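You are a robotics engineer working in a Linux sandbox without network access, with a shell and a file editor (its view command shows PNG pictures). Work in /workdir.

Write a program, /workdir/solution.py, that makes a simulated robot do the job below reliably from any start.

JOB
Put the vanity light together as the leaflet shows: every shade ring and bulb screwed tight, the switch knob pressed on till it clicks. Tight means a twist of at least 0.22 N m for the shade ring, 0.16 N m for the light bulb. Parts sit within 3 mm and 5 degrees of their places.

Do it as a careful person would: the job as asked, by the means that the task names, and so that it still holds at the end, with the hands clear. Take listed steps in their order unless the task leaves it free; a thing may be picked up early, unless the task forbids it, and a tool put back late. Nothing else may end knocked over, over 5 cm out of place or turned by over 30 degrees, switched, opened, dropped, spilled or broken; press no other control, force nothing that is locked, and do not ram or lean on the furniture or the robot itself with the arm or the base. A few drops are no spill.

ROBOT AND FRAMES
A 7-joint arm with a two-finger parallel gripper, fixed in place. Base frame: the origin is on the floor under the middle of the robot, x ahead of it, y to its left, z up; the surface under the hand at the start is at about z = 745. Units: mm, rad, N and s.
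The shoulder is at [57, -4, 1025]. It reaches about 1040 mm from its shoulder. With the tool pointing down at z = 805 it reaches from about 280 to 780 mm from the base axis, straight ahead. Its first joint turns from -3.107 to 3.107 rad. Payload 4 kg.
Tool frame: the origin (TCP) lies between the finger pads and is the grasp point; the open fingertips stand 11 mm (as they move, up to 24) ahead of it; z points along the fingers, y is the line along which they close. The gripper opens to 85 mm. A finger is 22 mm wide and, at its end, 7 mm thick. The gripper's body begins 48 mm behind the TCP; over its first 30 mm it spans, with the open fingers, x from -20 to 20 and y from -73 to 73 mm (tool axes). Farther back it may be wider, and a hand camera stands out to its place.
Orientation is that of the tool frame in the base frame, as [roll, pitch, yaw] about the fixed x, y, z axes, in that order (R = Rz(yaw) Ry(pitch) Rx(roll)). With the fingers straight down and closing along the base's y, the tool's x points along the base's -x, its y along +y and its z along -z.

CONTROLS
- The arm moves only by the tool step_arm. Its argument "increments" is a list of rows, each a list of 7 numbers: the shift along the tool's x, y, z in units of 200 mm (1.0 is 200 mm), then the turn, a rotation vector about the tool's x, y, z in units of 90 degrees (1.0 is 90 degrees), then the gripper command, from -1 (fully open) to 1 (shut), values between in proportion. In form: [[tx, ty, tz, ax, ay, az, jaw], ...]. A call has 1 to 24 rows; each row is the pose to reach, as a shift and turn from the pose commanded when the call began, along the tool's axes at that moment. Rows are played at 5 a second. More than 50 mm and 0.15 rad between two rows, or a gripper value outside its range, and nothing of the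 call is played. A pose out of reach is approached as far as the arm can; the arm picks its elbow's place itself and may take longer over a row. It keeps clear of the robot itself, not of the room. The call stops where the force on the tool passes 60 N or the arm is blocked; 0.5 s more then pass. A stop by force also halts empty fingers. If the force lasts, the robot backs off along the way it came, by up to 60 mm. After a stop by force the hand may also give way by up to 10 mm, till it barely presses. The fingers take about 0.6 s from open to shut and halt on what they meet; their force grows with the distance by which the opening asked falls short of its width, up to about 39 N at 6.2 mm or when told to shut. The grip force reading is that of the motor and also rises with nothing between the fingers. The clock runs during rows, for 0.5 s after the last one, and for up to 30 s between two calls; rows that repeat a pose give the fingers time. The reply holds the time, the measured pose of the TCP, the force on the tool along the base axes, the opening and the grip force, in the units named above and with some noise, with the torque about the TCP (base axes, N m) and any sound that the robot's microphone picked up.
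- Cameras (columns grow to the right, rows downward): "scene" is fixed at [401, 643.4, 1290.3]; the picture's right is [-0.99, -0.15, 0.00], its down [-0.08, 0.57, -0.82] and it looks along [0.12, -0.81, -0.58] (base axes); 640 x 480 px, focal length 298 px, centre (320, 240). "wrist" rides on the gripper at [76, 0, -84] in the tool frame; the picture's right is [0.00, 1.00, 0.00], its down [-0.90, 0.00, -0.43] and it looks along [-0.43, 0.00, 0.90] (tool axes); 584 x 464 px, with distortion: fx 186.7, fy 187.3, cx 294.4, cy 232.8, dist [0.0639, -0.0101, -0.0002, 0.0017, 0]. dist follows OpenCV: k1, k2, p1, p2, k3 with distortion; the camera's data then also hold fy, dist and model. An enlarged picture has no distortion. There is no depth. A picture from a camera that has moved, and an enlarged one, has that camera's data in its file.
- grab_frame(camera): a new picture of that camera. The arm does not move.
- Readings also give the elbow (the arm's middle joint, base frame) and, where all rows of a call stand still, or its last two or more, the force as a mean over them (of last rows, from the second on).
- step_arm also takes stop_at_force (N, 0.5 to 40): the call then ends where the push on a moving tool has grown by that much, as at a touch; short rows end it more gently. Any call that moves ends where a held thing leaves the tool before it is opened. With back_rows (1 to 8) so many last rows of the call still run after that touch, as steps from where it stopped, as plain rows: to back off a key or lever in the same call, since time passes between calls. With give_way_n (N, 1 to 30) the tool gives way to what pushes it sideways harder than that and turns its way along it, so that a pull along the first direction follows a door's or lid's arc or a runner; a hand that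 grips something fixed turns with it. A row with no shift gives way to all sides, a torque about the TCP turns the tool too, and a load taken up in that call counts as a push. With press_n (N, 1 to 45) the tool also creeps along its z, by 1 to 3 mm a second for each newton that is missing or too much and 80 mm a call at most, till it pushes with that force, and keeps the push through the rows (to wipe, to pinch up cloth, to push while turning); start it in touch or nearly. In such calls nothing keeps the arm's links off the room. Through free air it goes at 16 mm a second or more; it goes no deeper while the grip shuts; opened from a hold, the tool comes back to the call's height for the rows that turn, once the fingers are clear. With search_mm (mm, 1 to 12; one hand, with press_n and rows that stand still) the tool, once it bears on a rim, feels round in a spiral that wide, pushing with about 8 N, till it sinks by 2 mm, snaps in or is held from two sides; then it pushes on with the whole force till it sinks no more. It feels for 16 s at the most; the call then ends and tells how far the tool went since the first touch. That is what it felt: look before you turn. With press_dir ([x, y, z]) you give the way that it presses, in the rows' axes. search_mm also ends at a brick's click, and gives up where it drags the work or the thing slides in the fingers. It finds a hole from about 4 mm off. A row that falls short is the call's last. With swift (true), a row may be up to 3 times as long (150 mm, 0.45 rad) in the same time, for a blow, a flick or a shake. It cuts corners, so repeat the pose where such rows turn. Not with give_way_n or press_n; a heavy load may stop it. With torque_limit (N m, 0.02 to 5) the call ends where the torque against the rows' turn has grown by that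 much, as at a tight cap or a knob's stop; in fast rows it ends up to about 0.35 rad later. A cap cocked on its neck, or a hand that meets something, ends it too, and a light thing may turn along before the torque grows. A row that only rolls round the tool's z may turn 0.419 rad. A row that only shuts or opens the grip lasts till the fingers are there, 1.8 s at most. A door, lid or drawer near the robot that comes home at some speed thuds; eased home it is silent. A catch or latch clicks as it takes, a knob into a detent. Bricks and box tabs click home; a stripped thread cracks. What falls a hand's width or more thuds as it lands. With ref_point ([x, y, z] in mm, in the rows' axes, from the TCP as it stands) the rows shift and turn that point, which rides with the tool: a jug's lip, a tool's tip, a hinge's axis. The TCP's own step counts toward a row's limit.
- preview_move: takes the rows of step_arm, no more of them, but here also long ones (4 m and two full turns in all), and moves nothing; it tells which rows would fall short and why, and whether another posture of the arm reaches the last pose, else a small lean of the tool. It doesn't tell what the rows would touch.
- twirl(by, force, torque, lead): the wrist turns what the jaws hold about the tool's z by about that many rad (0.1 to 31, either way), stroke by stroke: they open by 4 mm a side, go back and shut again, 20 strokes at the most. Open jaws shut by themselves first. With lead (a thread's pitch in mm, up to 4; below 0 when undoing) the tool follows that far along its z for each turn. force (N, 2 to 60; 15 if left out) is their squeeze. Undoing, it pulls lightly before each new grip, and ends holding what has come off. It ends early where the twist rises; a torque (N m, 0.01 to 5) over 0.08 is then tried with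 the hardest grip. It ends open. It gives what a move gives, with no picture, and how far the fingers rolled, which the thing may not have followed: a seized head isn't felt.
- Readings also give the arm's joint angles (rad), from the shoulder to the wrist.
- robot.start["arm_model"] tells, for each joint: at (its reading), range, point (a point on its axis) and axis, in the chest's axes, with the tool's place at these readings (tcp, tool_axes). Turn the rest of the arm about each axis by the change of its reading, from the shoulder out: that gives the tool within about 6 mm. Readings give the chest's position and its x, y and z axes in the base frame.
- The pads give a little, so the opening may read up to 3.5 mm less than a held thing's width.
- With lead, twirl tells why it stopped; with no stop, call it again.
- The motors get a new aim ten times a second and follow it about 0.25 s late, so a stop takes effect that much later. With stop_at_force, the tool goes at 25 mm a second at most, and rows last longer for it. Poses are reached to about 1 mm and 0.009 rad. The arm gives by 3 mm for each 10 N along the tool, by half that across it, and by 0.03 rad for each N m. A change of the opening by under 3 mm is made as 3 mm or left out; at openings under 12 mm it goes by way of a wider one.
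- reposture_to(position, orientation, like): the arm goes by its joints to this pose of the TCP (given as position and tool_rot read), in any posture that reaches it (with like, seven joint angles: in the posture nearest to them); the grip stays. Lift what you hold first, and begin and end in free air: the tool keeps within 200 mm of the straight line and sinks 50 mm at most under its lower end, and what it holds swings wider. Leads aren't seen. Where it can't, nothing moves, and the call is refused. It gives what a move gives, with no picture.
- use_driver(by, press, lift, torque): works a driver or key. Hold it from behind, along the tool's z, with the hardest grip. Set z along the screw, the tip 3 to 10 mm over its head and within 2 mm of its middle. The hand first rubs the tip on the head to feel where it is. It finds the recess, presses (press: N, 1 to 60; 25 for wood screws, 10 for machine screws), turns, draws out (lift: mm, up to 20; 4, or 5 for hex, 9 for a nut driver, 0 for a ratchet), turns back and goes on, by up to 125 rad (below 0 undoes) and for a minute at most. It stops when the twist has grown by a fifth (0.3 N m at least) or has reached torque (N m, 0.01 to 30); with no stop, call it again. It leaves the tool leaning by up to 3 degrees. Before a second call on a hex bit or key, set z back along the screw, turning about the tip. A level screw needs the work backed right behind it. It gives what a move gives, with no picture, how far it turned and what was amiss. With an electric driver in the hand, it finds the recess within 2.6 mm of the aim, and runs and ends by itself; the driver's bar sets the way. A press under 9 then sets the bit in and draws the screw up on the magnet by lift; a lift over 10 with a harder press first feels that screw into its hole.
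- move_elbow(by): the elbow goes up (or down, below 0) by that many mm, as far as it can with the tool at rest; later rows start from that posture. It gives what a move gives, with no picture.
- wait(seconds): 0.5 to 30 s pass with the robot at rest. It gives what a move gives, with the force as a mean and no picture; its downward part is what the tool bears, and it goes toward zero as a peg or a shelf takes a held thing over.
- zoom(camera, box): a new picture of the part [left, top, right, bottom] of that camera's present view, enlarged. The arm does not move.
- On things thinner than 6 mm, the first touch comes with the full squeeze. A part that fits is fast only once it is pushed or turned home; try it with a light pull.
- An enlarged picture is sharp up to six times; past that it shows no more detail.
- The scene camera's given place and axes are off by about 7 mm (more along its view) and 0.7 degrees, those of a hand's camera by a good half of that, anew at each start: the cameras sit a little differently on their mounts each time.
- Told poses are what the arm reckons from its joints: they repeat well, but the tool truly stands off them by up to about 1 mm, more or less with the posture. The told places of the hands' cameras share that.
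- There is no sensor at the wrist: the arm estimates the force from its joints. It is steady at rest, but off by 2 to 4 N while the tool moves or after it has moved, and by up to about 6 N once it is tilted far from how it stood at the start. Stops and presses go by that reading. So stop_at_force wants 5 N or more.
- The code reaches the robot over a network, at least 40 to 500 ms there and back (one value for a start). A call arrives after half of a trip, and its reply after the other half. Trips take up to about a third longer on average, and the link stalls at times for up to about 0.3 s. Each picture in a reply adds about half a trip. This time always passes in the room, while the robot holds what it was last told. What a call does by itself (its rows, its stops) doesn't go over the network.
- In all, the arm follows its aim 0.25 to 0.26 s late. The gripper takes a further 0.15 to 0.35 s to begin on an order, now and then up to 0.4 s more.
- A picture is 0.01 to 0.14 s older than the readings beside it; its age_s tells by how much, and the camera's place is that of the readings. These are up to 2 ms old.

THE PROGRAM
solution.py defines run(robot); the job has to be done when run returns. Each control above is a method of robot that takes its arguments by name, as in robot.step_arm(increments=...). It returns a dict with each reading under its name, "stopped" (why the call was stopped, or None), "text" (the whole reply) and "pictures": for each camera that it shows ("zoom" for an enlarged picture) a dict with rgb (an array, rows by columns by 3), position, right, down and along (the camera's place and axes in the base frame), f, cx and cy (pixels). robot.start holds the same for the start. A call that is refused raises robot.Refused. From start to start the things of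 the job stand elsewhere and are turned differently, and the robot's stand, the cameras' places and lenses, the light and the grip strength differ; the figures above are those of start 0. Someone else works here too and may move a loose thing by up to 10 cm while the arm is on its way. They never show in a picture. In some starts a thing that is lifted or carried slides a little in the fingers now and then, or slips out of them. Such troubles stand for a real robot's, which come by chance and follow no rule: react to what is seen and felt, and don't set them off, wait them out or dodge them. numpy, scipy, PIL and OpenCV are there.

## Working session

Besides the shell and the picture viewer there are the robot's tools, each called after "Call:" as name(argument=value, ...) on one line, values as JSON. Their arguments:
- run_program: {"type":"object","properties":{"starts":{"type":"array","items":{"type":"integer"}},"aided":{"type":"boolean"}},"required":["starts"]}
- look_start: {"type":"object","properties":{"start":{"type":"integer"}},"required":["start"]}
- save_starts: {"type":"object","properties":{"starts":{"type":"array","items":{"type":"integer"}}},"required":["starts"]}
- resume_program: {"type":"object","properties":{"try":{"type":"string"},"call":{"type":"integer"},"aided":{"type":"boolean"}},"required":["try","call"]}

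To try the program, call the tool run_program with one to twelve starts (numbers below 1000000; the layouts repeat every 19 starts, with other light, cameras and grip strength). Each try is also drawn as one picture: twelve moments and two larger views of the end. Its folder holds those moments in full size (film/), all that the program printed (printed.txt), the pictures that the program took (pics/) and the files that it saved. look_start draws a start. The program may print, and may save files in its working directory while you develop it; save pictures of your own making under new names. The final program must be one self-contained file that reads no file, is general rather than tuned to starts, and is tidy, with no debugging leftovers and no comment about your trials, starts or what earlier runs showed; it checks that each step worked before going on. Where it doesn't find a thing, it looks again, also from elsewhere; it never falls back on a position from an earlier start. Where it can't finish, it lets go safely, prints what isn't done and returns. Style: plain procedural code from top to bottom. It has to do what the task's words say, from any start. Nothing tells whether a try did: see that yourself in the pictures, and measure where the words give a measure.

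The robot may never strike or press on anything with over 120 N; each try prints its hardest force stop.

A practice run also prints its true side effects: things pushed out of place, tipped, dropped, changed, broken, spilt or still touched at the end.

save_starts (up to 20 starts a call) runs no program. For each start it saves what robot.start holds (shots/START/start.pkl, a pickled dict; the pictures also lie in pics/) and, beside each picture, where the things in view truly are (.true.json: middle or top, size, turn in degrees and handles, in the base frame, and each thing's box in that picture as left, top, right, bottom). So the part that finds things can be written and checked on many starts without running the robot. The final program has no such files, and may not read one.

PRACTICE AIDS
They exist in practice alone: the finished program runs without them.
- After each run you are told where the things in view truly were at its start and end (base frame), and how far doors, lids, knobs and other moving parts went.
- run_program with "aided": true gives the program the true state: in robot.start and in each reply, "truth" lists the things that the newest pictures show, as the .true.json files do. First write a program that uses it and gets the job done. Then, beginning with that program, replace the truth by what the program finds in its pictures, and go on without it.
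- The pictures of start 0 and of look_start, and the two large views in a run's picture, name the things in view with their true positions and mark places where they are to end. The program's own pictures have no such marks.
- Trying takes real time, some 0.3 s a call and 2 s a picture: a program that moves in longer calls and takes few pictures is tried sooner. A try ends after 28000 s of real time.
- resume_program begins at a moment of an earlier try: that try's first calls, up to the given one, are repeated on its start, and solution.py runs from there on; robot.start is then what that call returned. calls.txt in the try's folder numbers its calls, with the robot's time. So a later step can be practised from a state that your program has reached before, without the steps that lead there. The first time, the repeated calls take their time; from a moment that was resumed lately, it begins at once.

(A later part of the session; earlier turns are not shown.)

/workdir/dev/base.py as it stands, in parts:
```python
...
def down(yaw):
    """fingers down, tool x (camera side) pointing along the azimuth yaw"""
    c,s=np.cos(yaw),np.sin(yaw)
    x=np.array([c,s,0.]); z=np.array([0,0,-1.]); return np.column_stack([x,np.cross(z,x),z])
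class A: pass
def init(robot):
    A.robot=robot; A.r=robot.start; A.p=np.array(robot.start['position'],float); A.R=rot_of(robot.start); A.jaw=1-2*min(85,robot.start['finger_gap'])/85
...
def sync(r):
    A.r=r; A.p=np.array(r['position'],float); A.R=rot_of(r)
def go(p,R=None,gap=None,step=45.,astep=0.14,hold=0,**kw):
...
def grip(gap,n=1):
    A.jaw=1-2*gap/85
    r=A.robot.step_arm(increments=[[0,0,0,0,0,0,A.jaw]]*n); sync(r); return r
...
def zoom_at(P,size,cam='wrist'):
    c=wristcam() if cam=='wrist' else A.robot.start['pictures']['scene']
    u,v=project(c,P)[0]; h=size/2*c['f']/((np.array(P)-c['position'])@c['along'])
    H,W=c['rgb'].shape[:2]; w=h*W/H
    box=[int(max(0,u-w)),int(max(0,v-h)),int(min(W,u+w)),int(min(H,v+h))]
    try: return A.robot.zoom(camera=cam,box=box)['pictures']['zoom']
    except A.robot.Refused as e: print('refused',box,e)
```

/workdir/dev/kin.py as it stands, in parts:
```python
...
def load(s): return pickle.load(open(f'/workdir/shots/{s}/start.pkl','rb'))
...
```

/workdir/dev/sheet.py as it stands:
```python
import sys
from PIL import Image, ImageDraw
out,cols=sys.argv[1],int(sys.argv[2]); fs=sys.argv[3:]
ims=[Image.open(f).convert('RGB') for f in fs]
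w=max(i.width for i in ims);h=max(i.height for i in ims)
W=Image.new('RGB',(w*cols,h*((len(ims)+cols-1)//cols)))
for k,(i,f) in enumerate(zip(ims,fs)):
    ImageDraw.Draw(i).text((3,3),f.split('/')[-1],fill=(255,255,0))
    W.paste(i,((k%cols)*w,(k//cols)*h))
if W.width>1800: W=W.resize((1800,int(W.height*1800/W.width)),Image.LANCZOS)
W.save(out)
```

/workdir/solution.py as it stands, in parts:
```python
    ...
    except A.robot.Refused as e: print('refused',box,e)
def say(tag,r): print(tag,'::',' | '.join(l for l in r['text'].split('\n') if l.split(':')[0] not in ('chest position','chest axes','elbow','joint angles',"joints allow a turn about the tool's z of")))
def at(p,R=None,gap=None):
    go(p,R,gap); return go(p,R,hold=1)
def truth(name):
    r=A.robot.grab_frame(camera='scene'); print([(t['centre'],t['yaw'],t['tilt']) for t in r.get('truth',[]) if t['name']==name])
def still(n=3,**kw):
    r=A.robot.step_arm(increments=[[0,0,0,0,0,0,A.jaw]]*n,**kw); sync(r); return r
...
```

```bash
cd /workdir; head -12 runs/008_start2/printed.txt | cut -c1-520; python3 dev/sheet.py v/a.png 4 $(ls runs/008_start2/pics/*.png | grep -v scene | tail -n +2)
```

```text
repost [-0.    0.49 -0.    1.36 -0.    1.29  0.  ] time_s: 8.7 | position: [559.7, -0.2, 1000.2] | tool_rot: [-3.14, 0.0, 0.002] | force: [1.2, 0.1, -0.3] | torque: [-0.01, 0.12, -0.14] | finger_gap: 85.1 | finger_force: 0.1 | joint angles: [-0.023, 0.489, -0.03, 1.361, 0.014, 1.292, -0.005]
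at :: time_s: 13.9 | position: [566.9, -179.2, 772.2] | tool_rot: [-3.136, -0.004, 0.998] | force: [1.1, 1.0, 0.2] | torque: [-0.08, 0.2, -0.1] | finger_gap: 45.2 | finger_force: 0.0
grip :: time_s: 15.0 | position: [567.0, -178.7, 772.0] | tool_rot: [3.138, 0.002, 0.998] | force: [2.2, 0.0, 0.9] | mean force: [1.66, 0.5, 0.48] | torque: [0.04, 0.26, -0.09] | finger_gap: 23.6 | finger_force: 40.1
over :: time_s: 19.3 | position: [642.4, -80.8, 815.9] | tool_rot: [3.138, 0.002, 0.998] | force: [-0.5, 0.5, -0.8] | torque: [0.14, -0.06, -0.07] | finger_gap: 23.6 | finger_force: 40.0
STOP stopped in row 11: the force on the tool changed by as much as was asked; the commanded pose now lies on the row's line, as far along as the tool got
touch :: time_s: 22.4 | position: [642.6, -80.2, 800.7] | tool_rot: [3.14, 0.002, 0.998] | force: [2.4, 0.8, 1.9] | torque: [0.06, 0.32, -0.06] | finger_gap: 23.6 | finger_force: 39.3 | stopped in row 11: the force on the tool changed by as much as was asked; the commanded pose now lies on the row's line, as far along as the tool got
press :: time_s: 24.6 | position: [642.9, -80.3, 799.3] | tool_rot: [3.136, 0.002, 0.996] | force: [-6.2, 1.1, 19.9] | mean force: [-4.83, 0.92, 17.43] | torque: [0.09, 0.35, -0.12] | finger_gap: 23.6 | finger_force: 39.6 | heard: snap
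press :: time_s: 26.7 | position: [644.6, -79.3, 791.2] | tool_rot: [3.136, 0.0, 0.999] | force: [0.0, 0.4, 2.1] | mean force: [-7.46, 1.9, 27.17] | torque: [0.11, 0.04, -0.05] | finger_gap: 23.6 | finger_force: 39.8 | stops so far: 1, the hardest at 60 N | stopped in row 8: the force on the tool passed its limit at 60 N (the readings are from after the stop); the commanded pose is now the measured one
open :: time_s: 28.0 | position: [644.4, -79.2, 790.1] | tool_rot: [3.136, 0.0, 0.999] | force: [1.8, 0.0, -0.1] | mean force: [1.14, 0.18, 0.47] | torque: [0.13, 0.31, -0.04] | finger_gap: 45.2 | finger_force: 0.1 | stops so far: 1, the hardest at 60 N
[([645.0, -80.0, 783.0], -153.0, 0)]
pre :: time_s: 35.7 | position: [376.8, -217.4, 834.9] | tool_rot: [-2.793, 0.0, -1.533] | force: [-1.0, 1.0, 0.1] | torque: [0.01, -0.03, -0.04] | finger_gap: 30.1 | finger_force: 0.1 | stops so far: 1, the hardest at 60 N
at :: time_s: 37.5 | position: [388.9, -216.2, 798.2] | tool_rot: [-2.793, 0.0, -1.533] | force: [1.3, 0.9, 0.1] | torque: [0.09, 0.1, -0.07] | finger_gap: 30.1 | finger_force: 0.1 | stops so far: 1, the hardest at 60 N
```

View /workdir/v/a.png

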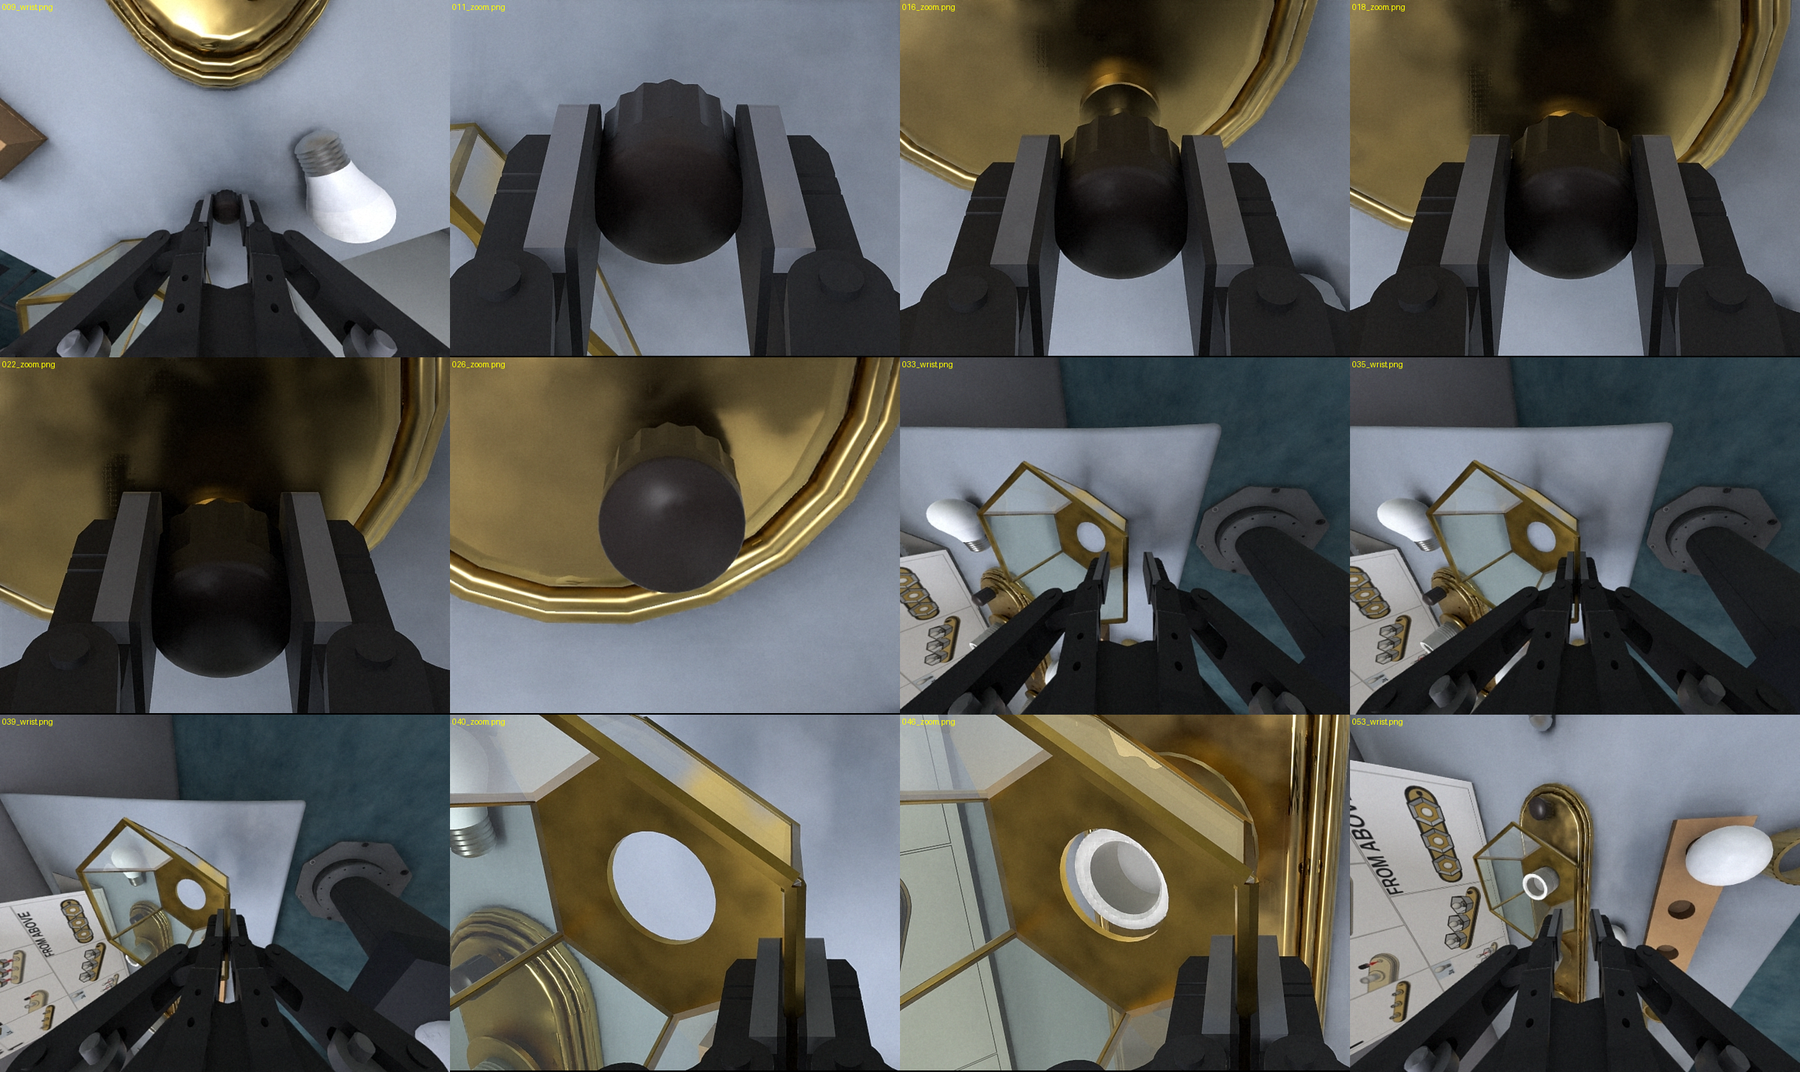

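```bash
cd /workdir
python3 - <<'E'
s=open('dev/e1.py').read()
open('dev/h.py','w').write(s[:s.index('def run')]+'''
def resume(robot,n):
    r0=robot.start
    if 'arm_model' not in r0:
        robot.start=pickle.load(open(f'/workdir/shots/{n}/start.pkl','rb'))
    init(robot); r=robot.wait(seconds=0.5); sync(r); A.jaw=1-2*min(85,r['finger_gap'])/85
def twirl(**kw):
    r=A.robot.twirl(**kw); sync(r); A.jaw=1-2*min(85,r['finger_gap'])/85; say('twirl',r); return r
''')
E
cat > dev/e1.py <<'E'
def run(robot):
    resume(robot,2)
    go([500,0,920],down(0),65)
    rg=np.array([384.2,-30.5,779.5])+D; s0=np.array([643.9,10.9,817+34.5])+D
    R=down(1.57); at(rg+[0,0,80],R,65); say('at',at(rg,R)); say('grip',grip(0))
    go(rg+[0,0,110]); zoom_at(A.p+A.R[:,2]*18,90); go(s0+[0,0,40]); say('over',at(s0+[0,0,4])); zoom_at(A.p+A.R[:,2]*25,90)
    say('touch',go(s0+[0,0,-40],step=3,stop_at_force=8)); zoom_at(A.p+A.R[:,2]*25,90); truth('shade ring')
    say('press',still(4,press_n=6)); truth('shade ring')
    for i in range(4):
        twirl(by=6.3,force=20,torque=0.3,lead=2.5); truth('shade ring'); truth('glass shade')
    zoom_at(A.p+A.R[:,2]*25,90)
E
cat dev/base.py dev/h.py dev/e1.py > solution.py
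```

```text
(no output)
```

Call:
resume_program(try="008_start2", call=47, aided=true)

```text
start 2: the program ran to its end; ended at 115 s after 31 calls; force stops 3, the hardest at 60 N; side effects: none; picture: runs/009_start2/film.png
truly, at the start (base frame, mm): lamp bar middle [649.0, 172.0, 781.0], turned -91.0 degrees; glass shade middle [620.0, 589.0, 775.0], turned -83.0 degrees; glass shade middle [432.0, 493.0, 775.0], turned 101.0 degrees; glass shade middle [453.0, -214.0, 775.0], turned -88.0 degrees; shade ring middle [476.0, 331.0, 760.0], turned -94.0 degrees; light bulb middle [541.0, 131.0, 765.0], turned 28.0 degrees; shade ring middle [386.0, -29.0, 760.0], turned -23.0 degrees; light bulb middle [646.0, -199.0, 765.0], turned 12.0 degrees; shade ring middle [450.0, 251.0, 760.0], turned 20.0 degrees; light bulb middle [460.0, -35.0, 790.0], turned -90.0 degrees; switch knob middle [568.0, -179.0, 756.0], turned -159.0 degrees; bulb holder middle [460.0, 40.0, 756.0], turned -90.0 degrees; leaflet middle [891.0, 83.0, 878.0], turned -93.0 degrees
truly, at the end (base frame, mm): lamp bar middle [650.0, 172.0, 781.0], turned -91.0 degrees; glass shade middle [620.0, 589.0, 775.0], turned -83.0 degrees; glass shade middle [432.0, 493.0, 775.0], turned 101.0 degrees; glass shade middle [646.0, 11.0, 809.0], turned -91.0 degrees; shade ring middle [476.0, 331.0, 760.0], turned -94.0 degrees; light bulb middle [541.0, 131.0, 765.0], turned 28.0 degrees; shade ring middle [407.0, -29.0, 760.0], turned -23.0 degrees; light bulb middle [646.0, -199.0, 765.0], turned 12.0 degrees; shade ring middle [450.0, 251.0, 760.0], turned 20.0 degrees; light bulb middle [461.0, -35.0, 790.0], turned -90.0 degrees; switch knob middle [645.0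, -80.0, 783.0], turned -153.0 degrees; bulb holder middle [460.0, 40.0, 756.0], turned -90.0 degrees; leaflet middle [891.0, 83.0, 878.0], turned -93.0 degrees
3.065, 0.005, 1.571] | force: [0.5, 1.6, 6.7] | mean force: [0.79, 1.52, 5.16] | torque: [-0.11, 0.19, -0.18] | finger_gap: 0.0 | finger_force: 29.6 | stops so far: 3, the hardest at 60 N
[([476.0, 331.0, 760.0], -94.0, 0), ([407.0, -29.0, 760.0], -23.0, 0), ([450.0, 251.0, 760.0], 20.0, 0)]
twirl :: time_s: 107.9 | position: [644.6, 11.1, 840.7] | tool_rot: [3.141, -0.082, 0.003] | force: [-1.0, 0.6, -0.8] | mean force: [-0.92, 0.55, -0.72] | torque: [0.03, -0.15, -0.19] | finger_gap: 0.0 | finger_force: 30.5 | stops so far: 3, the hardest at 60 N | fingers rolled: 1.396 | strokes: 2 | stopped: the grip shut on nothing
[([476.0, 331.0, 760.0], -94.0, 0), ([407.0, -29.0, 760.0], -23.0, 0), ([450.0, 251.0, 760.0], 20.0, 0)]
[([620.0, 589.0, 775.0], -83.0, 0), ([432.0, 493.0, 775.0], 101.0, 0), ([646.0, 11.0, 809.0], -91.0, 0)]
twirl :: time_s: 110.3 | position: [644.6, 11.1, 840.7] | tool_rot: [3.141, -0.082, 0.003] | force: [-0.9, 0.5, -0.9] | mean force: [-0.94, 0.54, -0.78] | torque: [0.06, -0.15, -0.17] | finger_gap: 0.0 | finger_force: 31.0 | stops so far: 3, the hardest at 60 N | fingers rolled: 0.0 | strokes: 0 | stopped: the jaws are shut, and hold nothing
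[([476.0, 331.0, 760.0], -94.0, 0), ([407.0, -29.0, 760.0], -23.0, 0), ([450.0, 251.0, 760.0], 20.0, 0)]
[([620.0, 589.0, 775.0], -83.0, 0), ([432.0, 493.0, 775.0], 101.0, 0), ([646.0, 11.0, 809.0], -91.0, 0)]
twirl :: time_s: 112.6 | position: [644.6, 11.1, 840.7] | tool_rot: [3.141, -0.082, 0.003] | force: [-0.9, 0.5, -0.8] | mean force: [-0.94, 0.54, -0.78] | torque: [0.05, -0.14, -0.19] | finger_gap: 0.0 | finger_force: 31.4 | stops so far: 3, the hardest at 60 N | fingers rolled: 0.0 | strokes: 0 | stopped: the jaws are shut, and hold nothing
[([476.0, 331.0, 760.0], -94.0, 0), ([407.0, -29.0, 760.0], -23.0, 0), ([450.0, 251.0, 760.0], 20.0, 0)]
[([620.0, 589.0, 775.0], -83.0, 0), ([432.0, 493.0, 775.0], 101.0, 0), ([646.0, 11.0, 809.0], -91.0, 0)]
twirl :: time_s: 114.9 | position: [644.6, 11.1, 840.7] | tool_rot: [3.141, -0.082, 0.003] | force: [-0.9, 0.6, -0.8] | mean force: [-0.94, 0.55, -0.79] | torque: [0.05, -0.17, -0.19] | finger_gap: 0.0 | finger_force: 31.6 | stops so far: 3, the hardest at 60 N | fingers rolled: 0.0 | strokes: 0 | stopped: the jaws are shut, and hold nothing
[([476.0, 331.0, 760.0], -94.0, 0), ([407.0, -29.0, 760.0], -23.0, 0), ([450.0, 251.0, 760.0], 20.0, 0)]
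[([620.0, 589.0, 775.0], -83.0, 0), ([432.0, 493.0, 775.0], 101.0, 0), ([646.0, 11.0, 809.0], -91.0, 0)]
```

```bash
cd /workdir; head -10 runs/009_start2/printed.txt | cut -c1-400; cat runs/009_start2/calls.txt | sed -n 47,62p
```

```text
STOP stopped in row 2: the force on the tool passed its limit at 60 N (the readings are from after the stop); the commanded pose is now the measured one
at :: time_s: 63.9 | position: [388.2, -30.5, 794.0] | tool_rot: [3.068, 0.003, 1.571] | force: [-5.1, 0.1, 32.9] | torque: [0.12, -1.96, -0.07] | finger_gap: 66.8 | finger_force: 6.8 | stops so far: 2, the hardest at 60 N
grip :: time_s: 65.1 | position: [389.0, -29.2, 794.8] | tool_rot: [3.072, 0.005, 1.573] | force: [0.0, 1.5, -0.4] | mean force: [-4.42, -0.21, 34.83] | torque: [-0.12, 0.1, -0.07] | finger_gap: 28.1 | finger_force: 0.1 | stops so far: 3, the hardest at 60 N | stopped in row 1: the force on the tool passed its limit at 60 N (the readings are from after the stop); the commanded pose is now the meas
over :: time_s: 69.9 | position: [644.3, 10.9, 854.6] | tool_rot: [3.069, 0.006, 1.571] | force: [-0.5, -0.1, 0.8] | torque: [-0.04, 0.08, -0.02] | finger_gap: 0.0 | finger_force: 31.6 | stops so far: 3, the hardest at 60 N
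STOP stopped in row 12: the force on the tool changed by as much as was asked; the commanded pose now lies on the row's line, as far along as the tool got
touch :: time_s: 73.1 | position: [645.0, 12.0, 830.1] | tool_rot: [3.069, 0.006, 1.571] | force: [0.8, 1.1, 1.1] | torque: [-0.11, 0.11, -0.17] | finger_gap: 0.0 | finger_force: 29.8 | stops so far: 3, the hardest at 60 N | stopped in row 12: the force on the tool changed by as much as was asked; the commanded pose now lies on the row's line, as far along as the tool got
[([476.0, 331.0, 760.0], -94.0, 0), ([407.0, -29.0, 760.0], -23.0, 0), ([450.0, 251.0, 760.0], 20.0, 0)]
press :: time_s: 74.7 | position: [645.0, 12.0, 830.1] | tool_rot: [3.065, 0.005, 1.571] | force: [0.5, 1.6, 6.7] | mean force: [0.79, 1.52, 5.16] | torque: [-0.11, 0.19, -0.18] | finger_gap: 0.0 | finger_force: 29.6 | stops so far: 3, the hardest at 60 N
[([476.0, 331.0, 760.0], -94.0, 0), ([407.0, -29.0, 760.0], -23.0, 0), ([450.0, 251.0, 760.0], 20.0, 0)]
twirl :: time_s: 107.9 | position: [644.6, 11.1, 840.7] | tool_rot: [3.141, -0.082, 0.003] | force: [-1.0, 0.6, -0.8] | mean force: [-0.92, 0.55, -0.72] | torque: [0.03, -0.15, -0.19] | finger_gap: 0.0 | finger_force: 30.5 | stops so far: 3, the hardest at 60 N | fingers rolled: 1.396 | strokes: 2 | stopped: the grip shut on nothing
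47 53.7 s grab_frame
48 54.8 s wait
49 57.8 s step_arm
50 60.8 s step_arm
51 61.7 s step_arm
52 62.9 s step_arm
53 63.9 s step_arm
54 65.1 s step_arm
55 66.2 s step_arm
56 66.3 s zoom
57 68.1 s step_arm
58 68.9 s step_arm
59 69.9 s step_arm
60 70.0 s zoom
61 73.1 s step_arm
62 73.1 s zoom
```

```bash
cd /workdir; sed -i 's/R=down(1.57); at(rg/R=down(0); at(rg/' dev/e1.py; sed -i "s/truth('shade ring'); truth('glass shade')/truth('shade ring')/" dev/e1.py; sed -i "s/'chest position','chest axes','elbow','joint angles',/'chest position','chest axes','elbow','joint angles','stops so far','mean force',/" dev/h.py; cat dev/base.py dev/h.py dev/e1.py > solution.py
```

```text
(no output)
```

Call:
resume_program(try="008_start2", call=47, aided=true)

```text
start 2: the program ran to its end; ended at 185 s after 27 calls; force stops 0; side effects: none; picture: runs/010_start2/film.png
truly, at the start (base frame, mm): lamp bar middle [649.0, 172.0, 781.0], turned -91.0 degrees; glass shade middle [620.0, 589.0, 775.0], turned -83.0 degrees; glass shade middle [432.0, 493.0, 775.0], turned 101.0 degrees; glass shade middle [453.0, -214.0, 775.0], turned -88.0 degrees; shade ring middle [476.0, 331.0, 760.0], turned -94.0 degrees; light bulb middle [541.0, 131.0, 765.0], turned 28.0 degrees; shade ring middle [386.0, -29.0, 760.0], turned -23.0 degrees; light bulb middle [646.0, -199.0, 765.0], turned 12.0 degrees; shade ring middle [450.0, 251.0, 760.0], turned 20.0 degrees; light bulb middle [460.0, -35.0, 790.0], turned -90.0 degrees; switch knob middle [568.0, -179.0, 756.0], turned -159.0 degrees; bulb holder middle [460.0, 40.0, 756.0], turned -90.0 degrees; leaflet middle [891.0, 83.0, 878.0], turned -93.0 degrees
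truly, at the end (base frame, mm): lamp bar middle [649.0, 172.0, 781.0], turned -91.0 degrees; glass shade middle [620.0, 589.0, 775.0], turned -83.0 degrees; glass shade middle [432.0, 493.0, 775.0], turned 101.0 degrees; glass shade middle [645.0, 11.0, 809.0], turned -91.0 degrees; shade ring middle [476.0, 331.0, 760.0], turned -94.0 degrees; light bulb middle [541.0, 131.0, 765.0], turned 28.0 degrees; shade ring middle [646.0, 12.0, 797.0], turned -32.0 degrees; light bulb middle [646.0, -199.0, 765.0], turned 12.0 degrees; shade ring middle [450.0, 251.0, 760.0], turned 20.0 degrees; light bulb middle [460.0, -35.0, 790.0], turned -90.0 degrees; switch knob middle [644.0, -80.0, 783.0], turned -154.0 degrees; bulb holder middle [460.0, 40.0, 756.0], turned -90.0 degrees; leaflet middle [891.0, 83.0, 878.0], turned -93.0 degrees
torque: [0.18, 0.04, -0.14] | finger_gap: 47.2 | finger_force: 39.9
over :: time_s: 69.0 | position: [643.8, 12.3, 855.9] | tool_rot: [3.138, -0.006, -0.002] | force: [0.2, -0.2, -0.5] | torque: [0.17, 0.09, -0.1] | finger_gap: 47.2 | finger_force: 39.5
STOP stopped in row 13: the force on the tool changed by as much as was asked; the commanded pose now lies on the row's line, as far along as the tool got
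touch :: time_s: 72.3 | position: [644.7, 11.7, 826.6] | tool_rot: [3.138, -0.007, 0.0] | force: [0.7, 1.8, 2.5] | torque: [-0.27, 0.14, -0.1] | finger_gap: 47.2 | finger_force: 39.9 | stopped in row 13: the force on the tool changed by as much as was asked; the commanded pose now lies on the row's line, as far along as the tool got
[([476.0, 331.0, 760.0], -94.0, 0), ([646.0, 12.0, 806.0], -23.0, 0), ([450.0, 251.0, 760.0], 20.0, 0)]
press :: time_s: 73.9 | position: [644.7, 11.7, 826.5] | tool_rot: [3.138, -0.007, 0.0] | force: [-0.5, 1.7, 5.6] | torque: [-0.24, 0.17, -0.1] | finger_gap: 47.2 | finger_force: 40.0
[([476.0, 331.0, 760.0], -94.0, 0), ([646.0, 12.0, 806.0], -23.0, 0), ([450.0, 251.0, 760.0], 20.0, 0)]
twirl :: time_s: 96.6 | position: [644.9, 11.9, 824.0] | tool_rot: [3.14, -0.005, 3.124] | force: [0.9, 0.9, -0.5] | torque: [-0.05, 0.18, -0.04] | finger_gap: 70.4 | finger_force: 0.1 | fingers rolled: 6.301 | strokes: 3
[([476.0, 331.0, 760.0], -94.0, 0), ([646.0, 12.0, 803.0], -24.0, 0), ([450.0, 251.0, 760.0], 20.0, 0)]
twirl :: time_s: 129.6 | position: [645.1, 11.8, 821.5] | tool_rot: [3.14, -0.005, 3.105] | force: [0.8, 0.6, 1.2] | torque: [0.05, 0.21, 0.0] | finger_gap: 70.4 | finger_force: 0.1 | fingers rolled: 6.301 | strokes: 3
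[([476.0, 331.0, 760.0], -94.0, 0), ([646.0, 12.0, 800.0], -24.0, 0), ([450.0, 251.0, 760.0], 20.0, 0)]
twirl :: time_s: 162.3 | position: [645.1, 11.9, 819.1] | tool_rot: [-3.138, 0.002, 3.108] | force: [0.3, 0.2, 0.3] | torque: [0.02, 0.16, -0.02] | finger_gap: 70.4 | finger_force: 0.1 | fingers rolled: 6.283 | strokes: 3
[([476.0, 331.0, 760.0], -94.0, 0), ([646.0, 12.0, 797.0], -24.0, 0), ([450.0, 251.0, 760.0], 20.0, 0)]
twirl :: time_s: 184.3 | position: [645.5, 11.8, 819.6] | tool_rot: [3.14, 0.011, -0.154] | force: [0.8, 0.3, -0.6] | torque: [0.07, 0.17, -0.06] | finger_gap: 70.4 | finger_force: 0.0 | fingers rolled: 0.035 | strokes: 2 | stopped: the twist at the wrist rose to the torque asked for
[([476.0, 331.0, 760.0], -94.0, 0), ([646.0, 12.0, 797.0], -32.0, 0), ([450.0, 251.0, 760.0], 20.0, 0)]
```

```bash
cd /workdir; head -10 runs/010_start2/printed.txt | cut -c1-400
```

```text
at :: time_s: 61.9 | position: [384.7, -29.5, 779.5] | tool_rot: [3.142, 0.002, 0.0] | force: [0.9, 1.4, -0.1] | torque: [-0.08, 0.13, -0.1] | finger_gap: 64.8 | finger_force: 0.1
grip :: time_s: 63.7 | position: [384.7, -29.8, 780.4] | tool_rot: [3.14, 0.0, -0.002] | force: [0.4, -0.4, 2.1] | torque: [0.18, 0.04, -0.14] | finger_gap: 47.2 | finger_force: 39.9
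over :: time_s: 69.0 | position: [643.8, 12.3, 855.9] | tool_rot: [3.138, -0.006, -0.002] | force: [0.2, -0.2, -0.5] | torque: [0.17, 0.09, -0.1] | finger_gap: 47.2 | finger_force: 39.5
STOP stopped in row 13: the force on the tool changed by as much as was asked; the commanded pose now lies on the row's line, as far along as the tool got
touch :: time_s: 72.3 | position: [644.7, 11.7, 826.6] | tool_rot: [3.138, -0.007, 0.0] | force: [0.7, 1.8, 2.5] | torque: [-0.27, 0.14, -0.1] | finger_gap: 47.2 | finger_force: 39.9 | stopped in row 13: the force on the tool changed by as much as was asked; the commanded pose now lies on the row's line, as far along as the tool got
[([476.0, 331.0, 760.0], -94.0, 0), ([646.0, 12.0, 806.0], -23.0, 0), ([450.0, 251.0, 760.0], 20.0, 0)]
press :: time_s: 73.9 | position: [644.7, 11.7, 826.5] | tool_rot: [3.138, -0.007, 0.0] | force: [-0.5, 1.7, 5.6] | torque: [-0.24, 0.17, -0.1] | finger_gap: 47.2 | finger_force: 40.0
[([476.0, 331.0, 760.0], -94.0, 0), ([646.0, 12.0, 806.0], -23.0, 0), ([450.0, 251.0, 760.0], 20.0, 0)]
twirl :: time_s: 96.6 | position: [644.9, 11.9, 824.0] | tool_rot: [3.14, -0.005, 3.124] | force: [0.9, 0.9, -0.5] | torque: [-0.05, 0.18, -0.04] | finger_gap: 70.4 | finger_force: 0.1 | fingers rolled: 6.301 | strokes: 3
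[([476.0, 331.0, 760.0], -94.0, 0), ([646.0, 12.0, 803.0], -24.0, 0), ([450.0, 251.0, 760.0], 20.0, 0)]
```

```bash
cd /workdir; tail -3 runs/010_start2/calls.txt; cat >> dev/h.py <<'E'
def roll(a,n=1,hold=0,**kw):
    rows=[[0,0,0,0,0,a*i/n/(np.pi/2),A.jaw] for i in range(1,n+1)]; rows+=rows[-1:]*hold
    r=A.robot.step_arm(increments=rows,**kw); sync(r); return r
def tq(tag,r): print(tag,'yaw',r['tool_rot'][2],'q7',r['joint angles'][6],'z',r['position'][2],'tz',r['torque'][2],'F',r['force'],r.get('heard',''),(r['stopped'] or '')[:60])
E
cat > dev/e1.py <<'E'
def run(robot):
    resume(robot,2)
    for a in (.05,.05,-.05,-.05,.05): tq('free',roll(a))
    say('grip',grip(0))
    for i in range(14):
        tq('on',roll(0.03))
    truth('shade ring'); truth('glass shade')
    for i in range(14):
        tq('off',roll(-0.03))
    truth('shade ring')
    grip(60)
E
cat dev/base.py dev/h.py dev/e1.py > solution.py
```

```text
72 184.3 s twirl
73 184.4 s grab_frame
74 184.5 s zoom
```

Call:
resume_program(try="010_start2", call=74, aided=true)

```text
start 2: the program ran to its end; ended at 215 s after 39 calls; force stops 0; side effects: none; picture: runs/011_start2/film.png
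truly, at the start (base frame, mm): lamp bar middle [649.0, 172.0, 781.0], turned -91.0 degrees; glass shade middle [620.0, 589.0, 775.0], turned -83.0 degrees; glass shade middle [432.0, 493.0, 775.0], turned 101.0 degrees; glass shade middle [453.0, -214.0, 775.0], turned -88.0 degrees; shade ring middle [476.0, 331.0, 760.0], turned -94.0 degrees; light bulb middle [541.0, 131.0, 765.0], turned 28.0 degrees; shade ring middle [386.0, -29.0, 760.0], turned -23.0 degrees; light bulb middle [646.0, -199.0, 765.0], turned 12.0 degrees; shade ring middle [450.0, 251.0, 760.0], turned 20.0 degrees; light bulb middle [460.0, -35.0, 790.0], turned -90.0 degrees; switch knob middle [568.0, -179.0, 756.0], turned -159.0 degrees; bulb holder middle [460.0, 40.0, 756.0], turned -90.0 degrees; leaflet middle [891.0, 83.0, 878.0], turned -93.0 degrees
truly, at the end (base frame, mm): lamp bar middle [649.0, 172.0, 781.0], turned -91.0 degrees; glass shade middle [620.0, 589.0, 775.0], turned -83.0 degrees; glass shade middle [432.0, 493.0, 775.0], turned 101.0 degrees; glass shade middle [645.0, 11.0, 809.0], turned -91.0 degrees; shade ring middle [476.0, 331.0, 760.0], turned -94.0 degrees; light bulb middle [541.0, 131.0, 765.0], turned 28.0 degrees; shade ring middle [646.0, 12.0, 797.0], turned -13.0 degrees; light bulb middle [646.0, -199.0, 765.0], turned 12.0 degrees; shade ring middle [450.0, 251.0, 760.0], turned 20.0 degrees; light bulb middle [460.0, -35.0, 790.0], turned -90.0 degrees; switch knob middle [644.0, -80.0, 783.0], turned -154.0 degrees; bulb holder middle [460.0, 40.0, 756.0], turned -90.0 degrees; leaflet middle [891.0, 83.0, 878.0], turned -93.0 degrees
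, 0.0, -0.5]  
free yaw -0.25 q7 -0.237 z 819.4 tz -0.2 F [0.3, -0.3, -0.5]  
free yaw -0.203 q7 -0.199 z 819.6 tz -0.1 F [-0.3, 0.8, -0.4]  
free yaw -0.154 q7 -0.157 z 819.6 tz -0.09 F [0.2, 0.6, -0.6]  
free yaw -0.199 q7 -0.195 z 819.5 tz 0.0 F [0.6, 0.9, 0.1]  
grip :: time_s: 191.3 | position: [645.6, 11.7, 819.7] | tool_rot: [-3.142, 0.01, -0.197] | force: [0.8, 0.9, 0.3] | torque: [-0.09, 0.23, 0.14] | finger_gap: 47.2 | finger_force: 39.3
on yaw -0.208 q7 -0.202 z 819.7 tz 0.76 F [0.6, 0.3, 0.1]  
on yaw -0.234 q7 -0.225 z 819.7 tz 0.8 F [0.6, 0.8, 0.4]  
on yaw -0.264 q7 -0.25 z 819.7 tz 0.69 F [0.7, -0.4, 0.1]  
on yaw -0.302 q7 -0.281 z 819.6 tz 0.61 F [0.3, 0.3, -0.4]  
on yaw -0.333 q7 -0.307 z 819.6 tz 0.57 F [-0.8, 0.4, -0.2]  
on yaw -0.363 q7 -0.332 z 819.6 tz 0.47 F [-0.7, -0.2, -0.7]  
on yaw -0.396 q7 -0.36 z 819.6 tz 0.38 F [0.0, -0.4, -0.9]  
on yaw -0.433 q7 -0.391 z 819.6 tz 0.17 F [0.9, -0.5, 0.1]  
on yaw -0.459 q7 -0.414 z 819.6 tz 0.13 F [1.0, -0.1, -0.6]  
on yaw -0.499 q7 -0.45 z 819.6 tz -0.08 F [0.2, 0.3, -0.5]  
on yaw -0.522 q7 -0.469 z 819.6 tz -0.05 F [-0.1, 1.0, -0.1]  
on yaw -0.544 q7 -0.489 z 819.6 tz 0.14 F [-0.2, -0.3, -0.4]  
on yaw -0.573 q7 -0.511 z 819.6 tz 0.36 F [0.7, -1.8, 0.8]  
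on yaw -0.599 q7 -0.534 z 819.6 tz 0.48 F [0.6, -0.8, 0.3]  
[([476.0, 331.0, 760.0], -94.0, 0), ([646.0, 12.0, 797.0], -33.0, 0), ([450.0, 251.0, 760.0], 20.0, 0)]
[([620.0, 589.0, 775.0], -83.0, 0), ([432.0, 493.0, 775.0], 101.0, 0), ([645.0, 11.0, 809.0], -91.0, 0)]
off yaw -0.597 q7 -0.532 z 819.6 tz -0.13 F [0.9, -0.3, 0.1]  
off yaw -0.578 q7 -0.515 z 819.6 tz -0.66 F [1.3, 0.4, 0.0]  
off yaw -0.55 q7 -0.492 z 819.6 tz -0.74 F [1.0, -0.4, -0.2]  
off yaw -0.522 q7 -0.468 z 819.6 tz -0.71 F [0.9, -1.2, -0.2]  
off yaw -0.478 q7 -0.433 z 819.6 tz -0.02 F [1.6, -1.1, 0.6]  
off yaw -0.44 q7 -0.4 z 819.6 tz -0.11 F [0.4, -0.3, 1.7]  
off yaw -0.412 q7 -0.377 z 819.6 tz -0.19 F [1.7, 0.4, -0.3]  
off yaw -0.384 q7 -0.353 z 819.6 tz -0.06 F [1.1, 0.8, -0.8]  
off yaw -0.351 q7 -0.325 z 819.6 tz -0.02 F [1.1, 0.5, -0.5]  
off yaw -0.321 q7 -0.298 z 819.6 tz -0.1 F [-0.8, -1.6, 0.7]  
off yaw -0.293 q7 -0.274 z 819.6 tz -0.04 F [0.2, 0.9, -0.3]  
off yaw -0.262 q7 -0.25 z 819.6 tz -0.06 F [0.3, -0.3, 0.6]  
off yaw -0.232 q7 -0.223 z 819.6 tz -0.11 F [0.5, 1.5, 0.9]  
off yaw -0.203 q7 -0.199 z 819.6 tz -0.09 F [1.6, -0.5, 0.3]  
[([476.0, 331.0, 760.0], -94.0, 0), ([646.0, 12.0, 797.0], -13.0, 0), ([450.0, 251.0, 760.0], 20.0, 0)]
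```

```bash
cd /workdir; head -24 runs/011_start2/printed.txt | cut -c1-300
```

```text
free yaw -0.199 q7 -0.195 z 819.4 tz -0.04 F [0.8, 0.0, -0.5]  
free yaw -0.25 q7 -0.237 z 819.4 tz -0.2 F [0.3, -0.3, -0.5]  
free yaw -0.203 q7 -0.199 z 819.6 tz -0.1 F [-0.3, 0.8, -0.4]  
free yaw -0.154 q7 -0.157 z 819.6 tz -0.09 F [0.2, 0.6, -0.6]  
free yaw -0.199 q7 -0.195 z 819.5 tz 0.0 F [0.6, 0.9, 0.1]  
grip :: time_s: 191.3 | position: [645.6, 11.7, 819.7] | tool_rot: [-3.142, 0.01, -0.197] | force: [0.8, 0.9, 0.3] | torque: [-0.09, 0.23, 0.14] | finger_gap: 47.2 | finger_force: 39.3
on yaw -0.208 q7 -0.202 z 819.7 tz 0.76 F [0.6, 0.3, 0.1]  
on yaw -0.234 q7 -0.225 z 819.7 tz 0.8 F [0.6, 0.8, 0.4]  
on yaw -0.264 q7 -0.25 z 819.7 tz 0.69 F [0.7, -0.4, 0.1]  
on yaw -0.302 q7 -0.281 z 819.6 tz 0.61 F [0.3, 0.3, -0.4]  
on yaw -0.333 q7 -0.307 z 819.6 tz 0.57 F [-0.8, 0.4, -0.2]  
on yaw -0.363 q7 -0.332 z 819.6 tz 0.47 F [-0.7, -0.2, -0.7]  
on yaw -0.396 q7 -0.36 z 819.6 tz 0.38 F [0.0, -0.4, -0.9]  
on yaw -0.433 q7 -0.391 z 819.6 tz 0.17 F [0.9, -0.5, 0.1]  
on yaw -0.459 q7 -0.414 z 819.6 tz 0.13 F [1.0, -0.1, -0.6]  
on yaw -0.499 q7 -0.45 z 819.6 tz -0.08 F [0.2, 0.3, -0.5]  
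on yaw -0.522 q7 -0.469 z 819.6 tz -0.05 F [-0.1, 1.0, -0.1]  
on yaw -0.544 q7 -0.489 z 819.6 tz 0.14 F [-0.2, -0.3, -0.4]  
on yaw -0.573 q7 -0.511 z 819.6 tz 0.36 F [0.7, -1.8, 0.8]  
on yaw -0.599 q7 -0.534 z 819.6 tz 0.48 F [0.6, -0.8, 0.3]  
[([476.0, 331.0, 760.0], -94.0, 0), ([646.0, 12.0, 797.0], -33.0, 0), ([450.0, 251.0, 760.0], 20.0, 0)]
[([620.0, 589.0, 775.0], -83.0, 0), ([432.0, 493.0, 775.0], 101.0, 0), ([645.0, 11.0, 809.0], -91.0, 0)]
off yaw -0.597 q7 -0.532 z 819.6 tz -0.13 F [0.9, -0.3, 0.1]  
off yaw -0.578 q7 -0.515 z 819.6 tz -0.66 F [1.3, 0.4, 0.0]  
```

```bash
cd /workdir
cat > dev/e1.py <<'E'
def run(robot):
    resume(robot,2)
    go(A.p+[0,0,110],down(0),70)
    b=np.array([458.3,-36,808.5])+D; s0=np.array([643.9,10.9,817+59.5])+D
    R=down(0); at(b+[0,0,100],R,70); say('at',at(b,R)); say('grip',grip(42))
    go(b+[0,0,110]); zoom_at(A.p+A.R[:,2]*25,120); go(s0+[0,0,40]); say('over',at(s0+[0,0,4])); zoom_at(A.p+A.R[:,2]*25,120)
    say('touch',go(s0+[0,0,-30],step=3,stop_at_force=8)); zoom_at(A.p+A.R[:,2]*25,120); truth('light bulb')
    say('press',still(4,press_n=6)); truth('light bulb')
    for i in range(6):
        r=twirl(by=4.5,force=20,torque=0.3,lead=3.6); truth('light bulb')
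        if r['stopped']: break
    zoom_at(A.p+A.R[:,2]*25,120)
    say('grip',grip(0))
    for i in range(8):
        tq('on',roll(0.03))
    truth('light bulb'); grip(65)
E
cat dev/base.py dev/h.py dev/e1.py > solution.py
```

```text
(no output)
```

Call:
resume_program(try="010_start2", call=74, aided=true)

```text
start 2: the program crashed; ended at 195 s after 8 calls; force stops 0; side effects: bar bulb2 is still touched; picture: runs/012_start2/film.png
truly, at the start (base frame, mm): lamp bar middle [649.0, 172.0, 781.0], turned -91.0 degrees; glass shade middle [620.0, 589.0, 775.0], turned -83.0 degrees; glass shade middle [432.0, 493.0, 775.0], turned 101.0 degrees; glass shade middle [453.0, -214.0, 775.0], turned -88.0 degrees; shade ring middle [476.0, 331.0, 760.0], turned -94.0 degrees; light bulb middle [541.0, 131.0, 765.0], turned 28.0 degrees; shade ring middle [386.0, -29.0, 760.0], turned -23.0 degrees; light bulb middle [646.0, -199.0, 765.0], turned 12.0 degrees; shade ring middle [450.0, 251.0, 760.0], turned 20.0 degrees; light bulb middle [460.0, -35.0, 790.0], turned -90.0 degrees; switch knob middle [568.0, -179.0, 756.0], turned -159.0 degrees; bulb holder middle [460.0, 40.0, 756.0], turned -90.0 degrees; leaflet middle [891.0, 83.0, 878.0], turned -93.0 degrees
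truly, at the end (base frame, mm): lamp bar middle [649.0, 172.0, 781.0], turned -91.0 degrees; glass shade middle [620.0, 589.0, 775.0], turned -83.0 degrees; glass shade middle [432.0, 493.0, 775.0], turned 101.0 degrees; glass shade middle [645.0, 11.0, 809.0], turned -91.0 degrees; shade ring middle [476.0, 331.0, 760.0], turned -94.0 degrees; light bulb middle [541.0, 131.0, 765.0], turned 28.0 degrees; shade ring middle [646.0, 12.0, 797.0], turned -32.0 degrees; light bulb middle [646.0, -199.0, 765.0], turned 12.0 degrees; shade ring middle [450.0, 251.0, 760.0], turned 20.0 degrees; light bulb middle [460.0, -36.0, 901.0], turned -90.0 degrees; switch knob middle [644.0, -80.0, 783.0], turned -154.0 degrees; bulb holder middle [460.0, 40.0, 756.0], turned -90.0 degrees; leaflet middle [891.0, 83.0, 878.0], turned -93.0 degrees
at :: time_s: 192.5 | position: [458.4, -34.7, 807.9] | tool_rot: [3.136, 0.0, -0.007] | force: [0.0, 0.0, 0.2] | torque: [0.14, 0.1, 0.06] | finger_gap: 70.4 | finger_force: 0.1
grip :: time_s: 193.7 | position: [458.5, -34.5, 808.0] | tool_rot: [3.14, -0.003, -0.005] | force: [0.6, 0.3, 0.8] | torque: [0.03, 0.16, 0.05] | finger_gap: 46.4 | finger_force: 18.2
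Traceback (most recent call last):
  File "solution.py", line 112, in run
    go(b+[0,0,110]); zoom_at(A.p+A.R[:,2]*25,120); go(s0+[0,0,40]); say('over',at(s0+[0,0,4])); zoom_at(A.p+A.R[:,2]*25,120)
                     ~~~~~~~^^^^^^^^^^^^^^^^^^^^^
  File "solution.py", line 81, in zoom_at
    c=wristcam() if cam=='wrist' else A.robot.start['pictures']['scene']
      ~~~~~~~~^^
  File "solution.py", line 76, in wristcam
    w=dict(A.robot.start['pictures']['wrist']); R0=rot_of(A.robot.start); p0=np.array(A.robot.start['position'])
           ~~~~~~~~~~~~~~~~~~~~~~~~~^^^^^^^^^
KeyError: 'wrist'
```

```bash
cd /workdir; head -14 runs/012_start2/printed.txt | cut -c1-270; python3 dev/sheet.py v/a.png 4 $(ls runs/012_start2/pics/*zoom.png)
```

```text
at :: time_s: 192.5 | position: [458.4, -34.7, 807.9] | tool_rot: [3.136, 0.0, -0.007] | force: [0.0, 0.0, 0.2] | torque: [0.14, 0.1, 0.06] | finger_gap: 70.4 | finger_force: 0.1
grip :: time_s: 193.7 | position: [458.5, -34.5, 808.0] | tool_rot: [3.14, -0.003, -0.005] | force: [0.6, 0.3, 0.8] | torque: [0.03, 0.16, 0.05] | finger_gap: 46.4 | finger_force: 18.2
Traceback (most recent call last):
  File "solution.py", line 112, in run
    go(b+[0,0,110]); zoom_at(A.p+A.R[:,2]*25,120); go(s0+[0,0,40]); say('over',at(s0+[0,0,4])); zoom_at(A.p+A.R[:,2]*25,120)
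                     ~~~~~~~^^^^^^^^^^^^^^^^^^^^^
  File "solution.py", line 81, in zoom_at
    c=wristcam() if cam=='wrist' else A.robot.start['pictures']['scene']
      ~~~~~~~~^^
  File "solution.py", line 76, in wristcam
```

View /workdir/v/a.png

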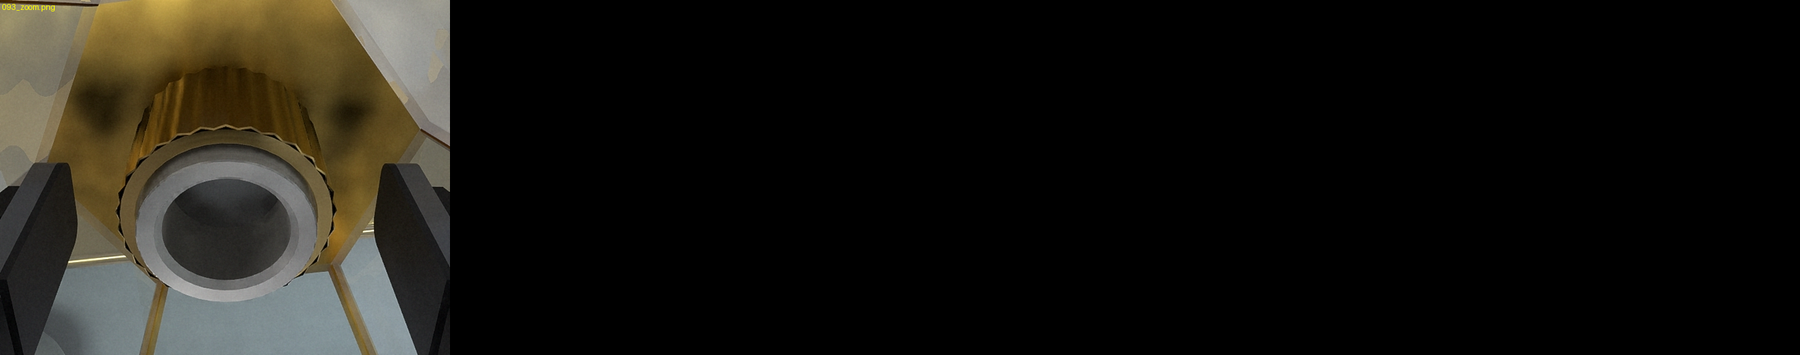

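```bash
cd /workdir; python3 - <<'E'
s=open('dev/h.py').read()
s=s.replace("""    if 'arm_model' not in r0:
        robot.start=pickle.load(open(f'/workdir/shots/{n}/start.pkl','rb'))
    init(robot); r=robot.wait(seconds=0.5); sync(r);""","""    print(list(r0))
    A.robot=robot; r=robot.wait(seconds=0.5); sync(r); r['pictures']=robot.grab_frame(camera='wrist')['pictures']; r['arm_model']=r0.get('arm_model'); robot.start=r;""")
open('dev/h.py','w').write(s)
E
cat dev/base.py dev/h.py dev/e1.py > solution.py
```

```text
(no output)
```

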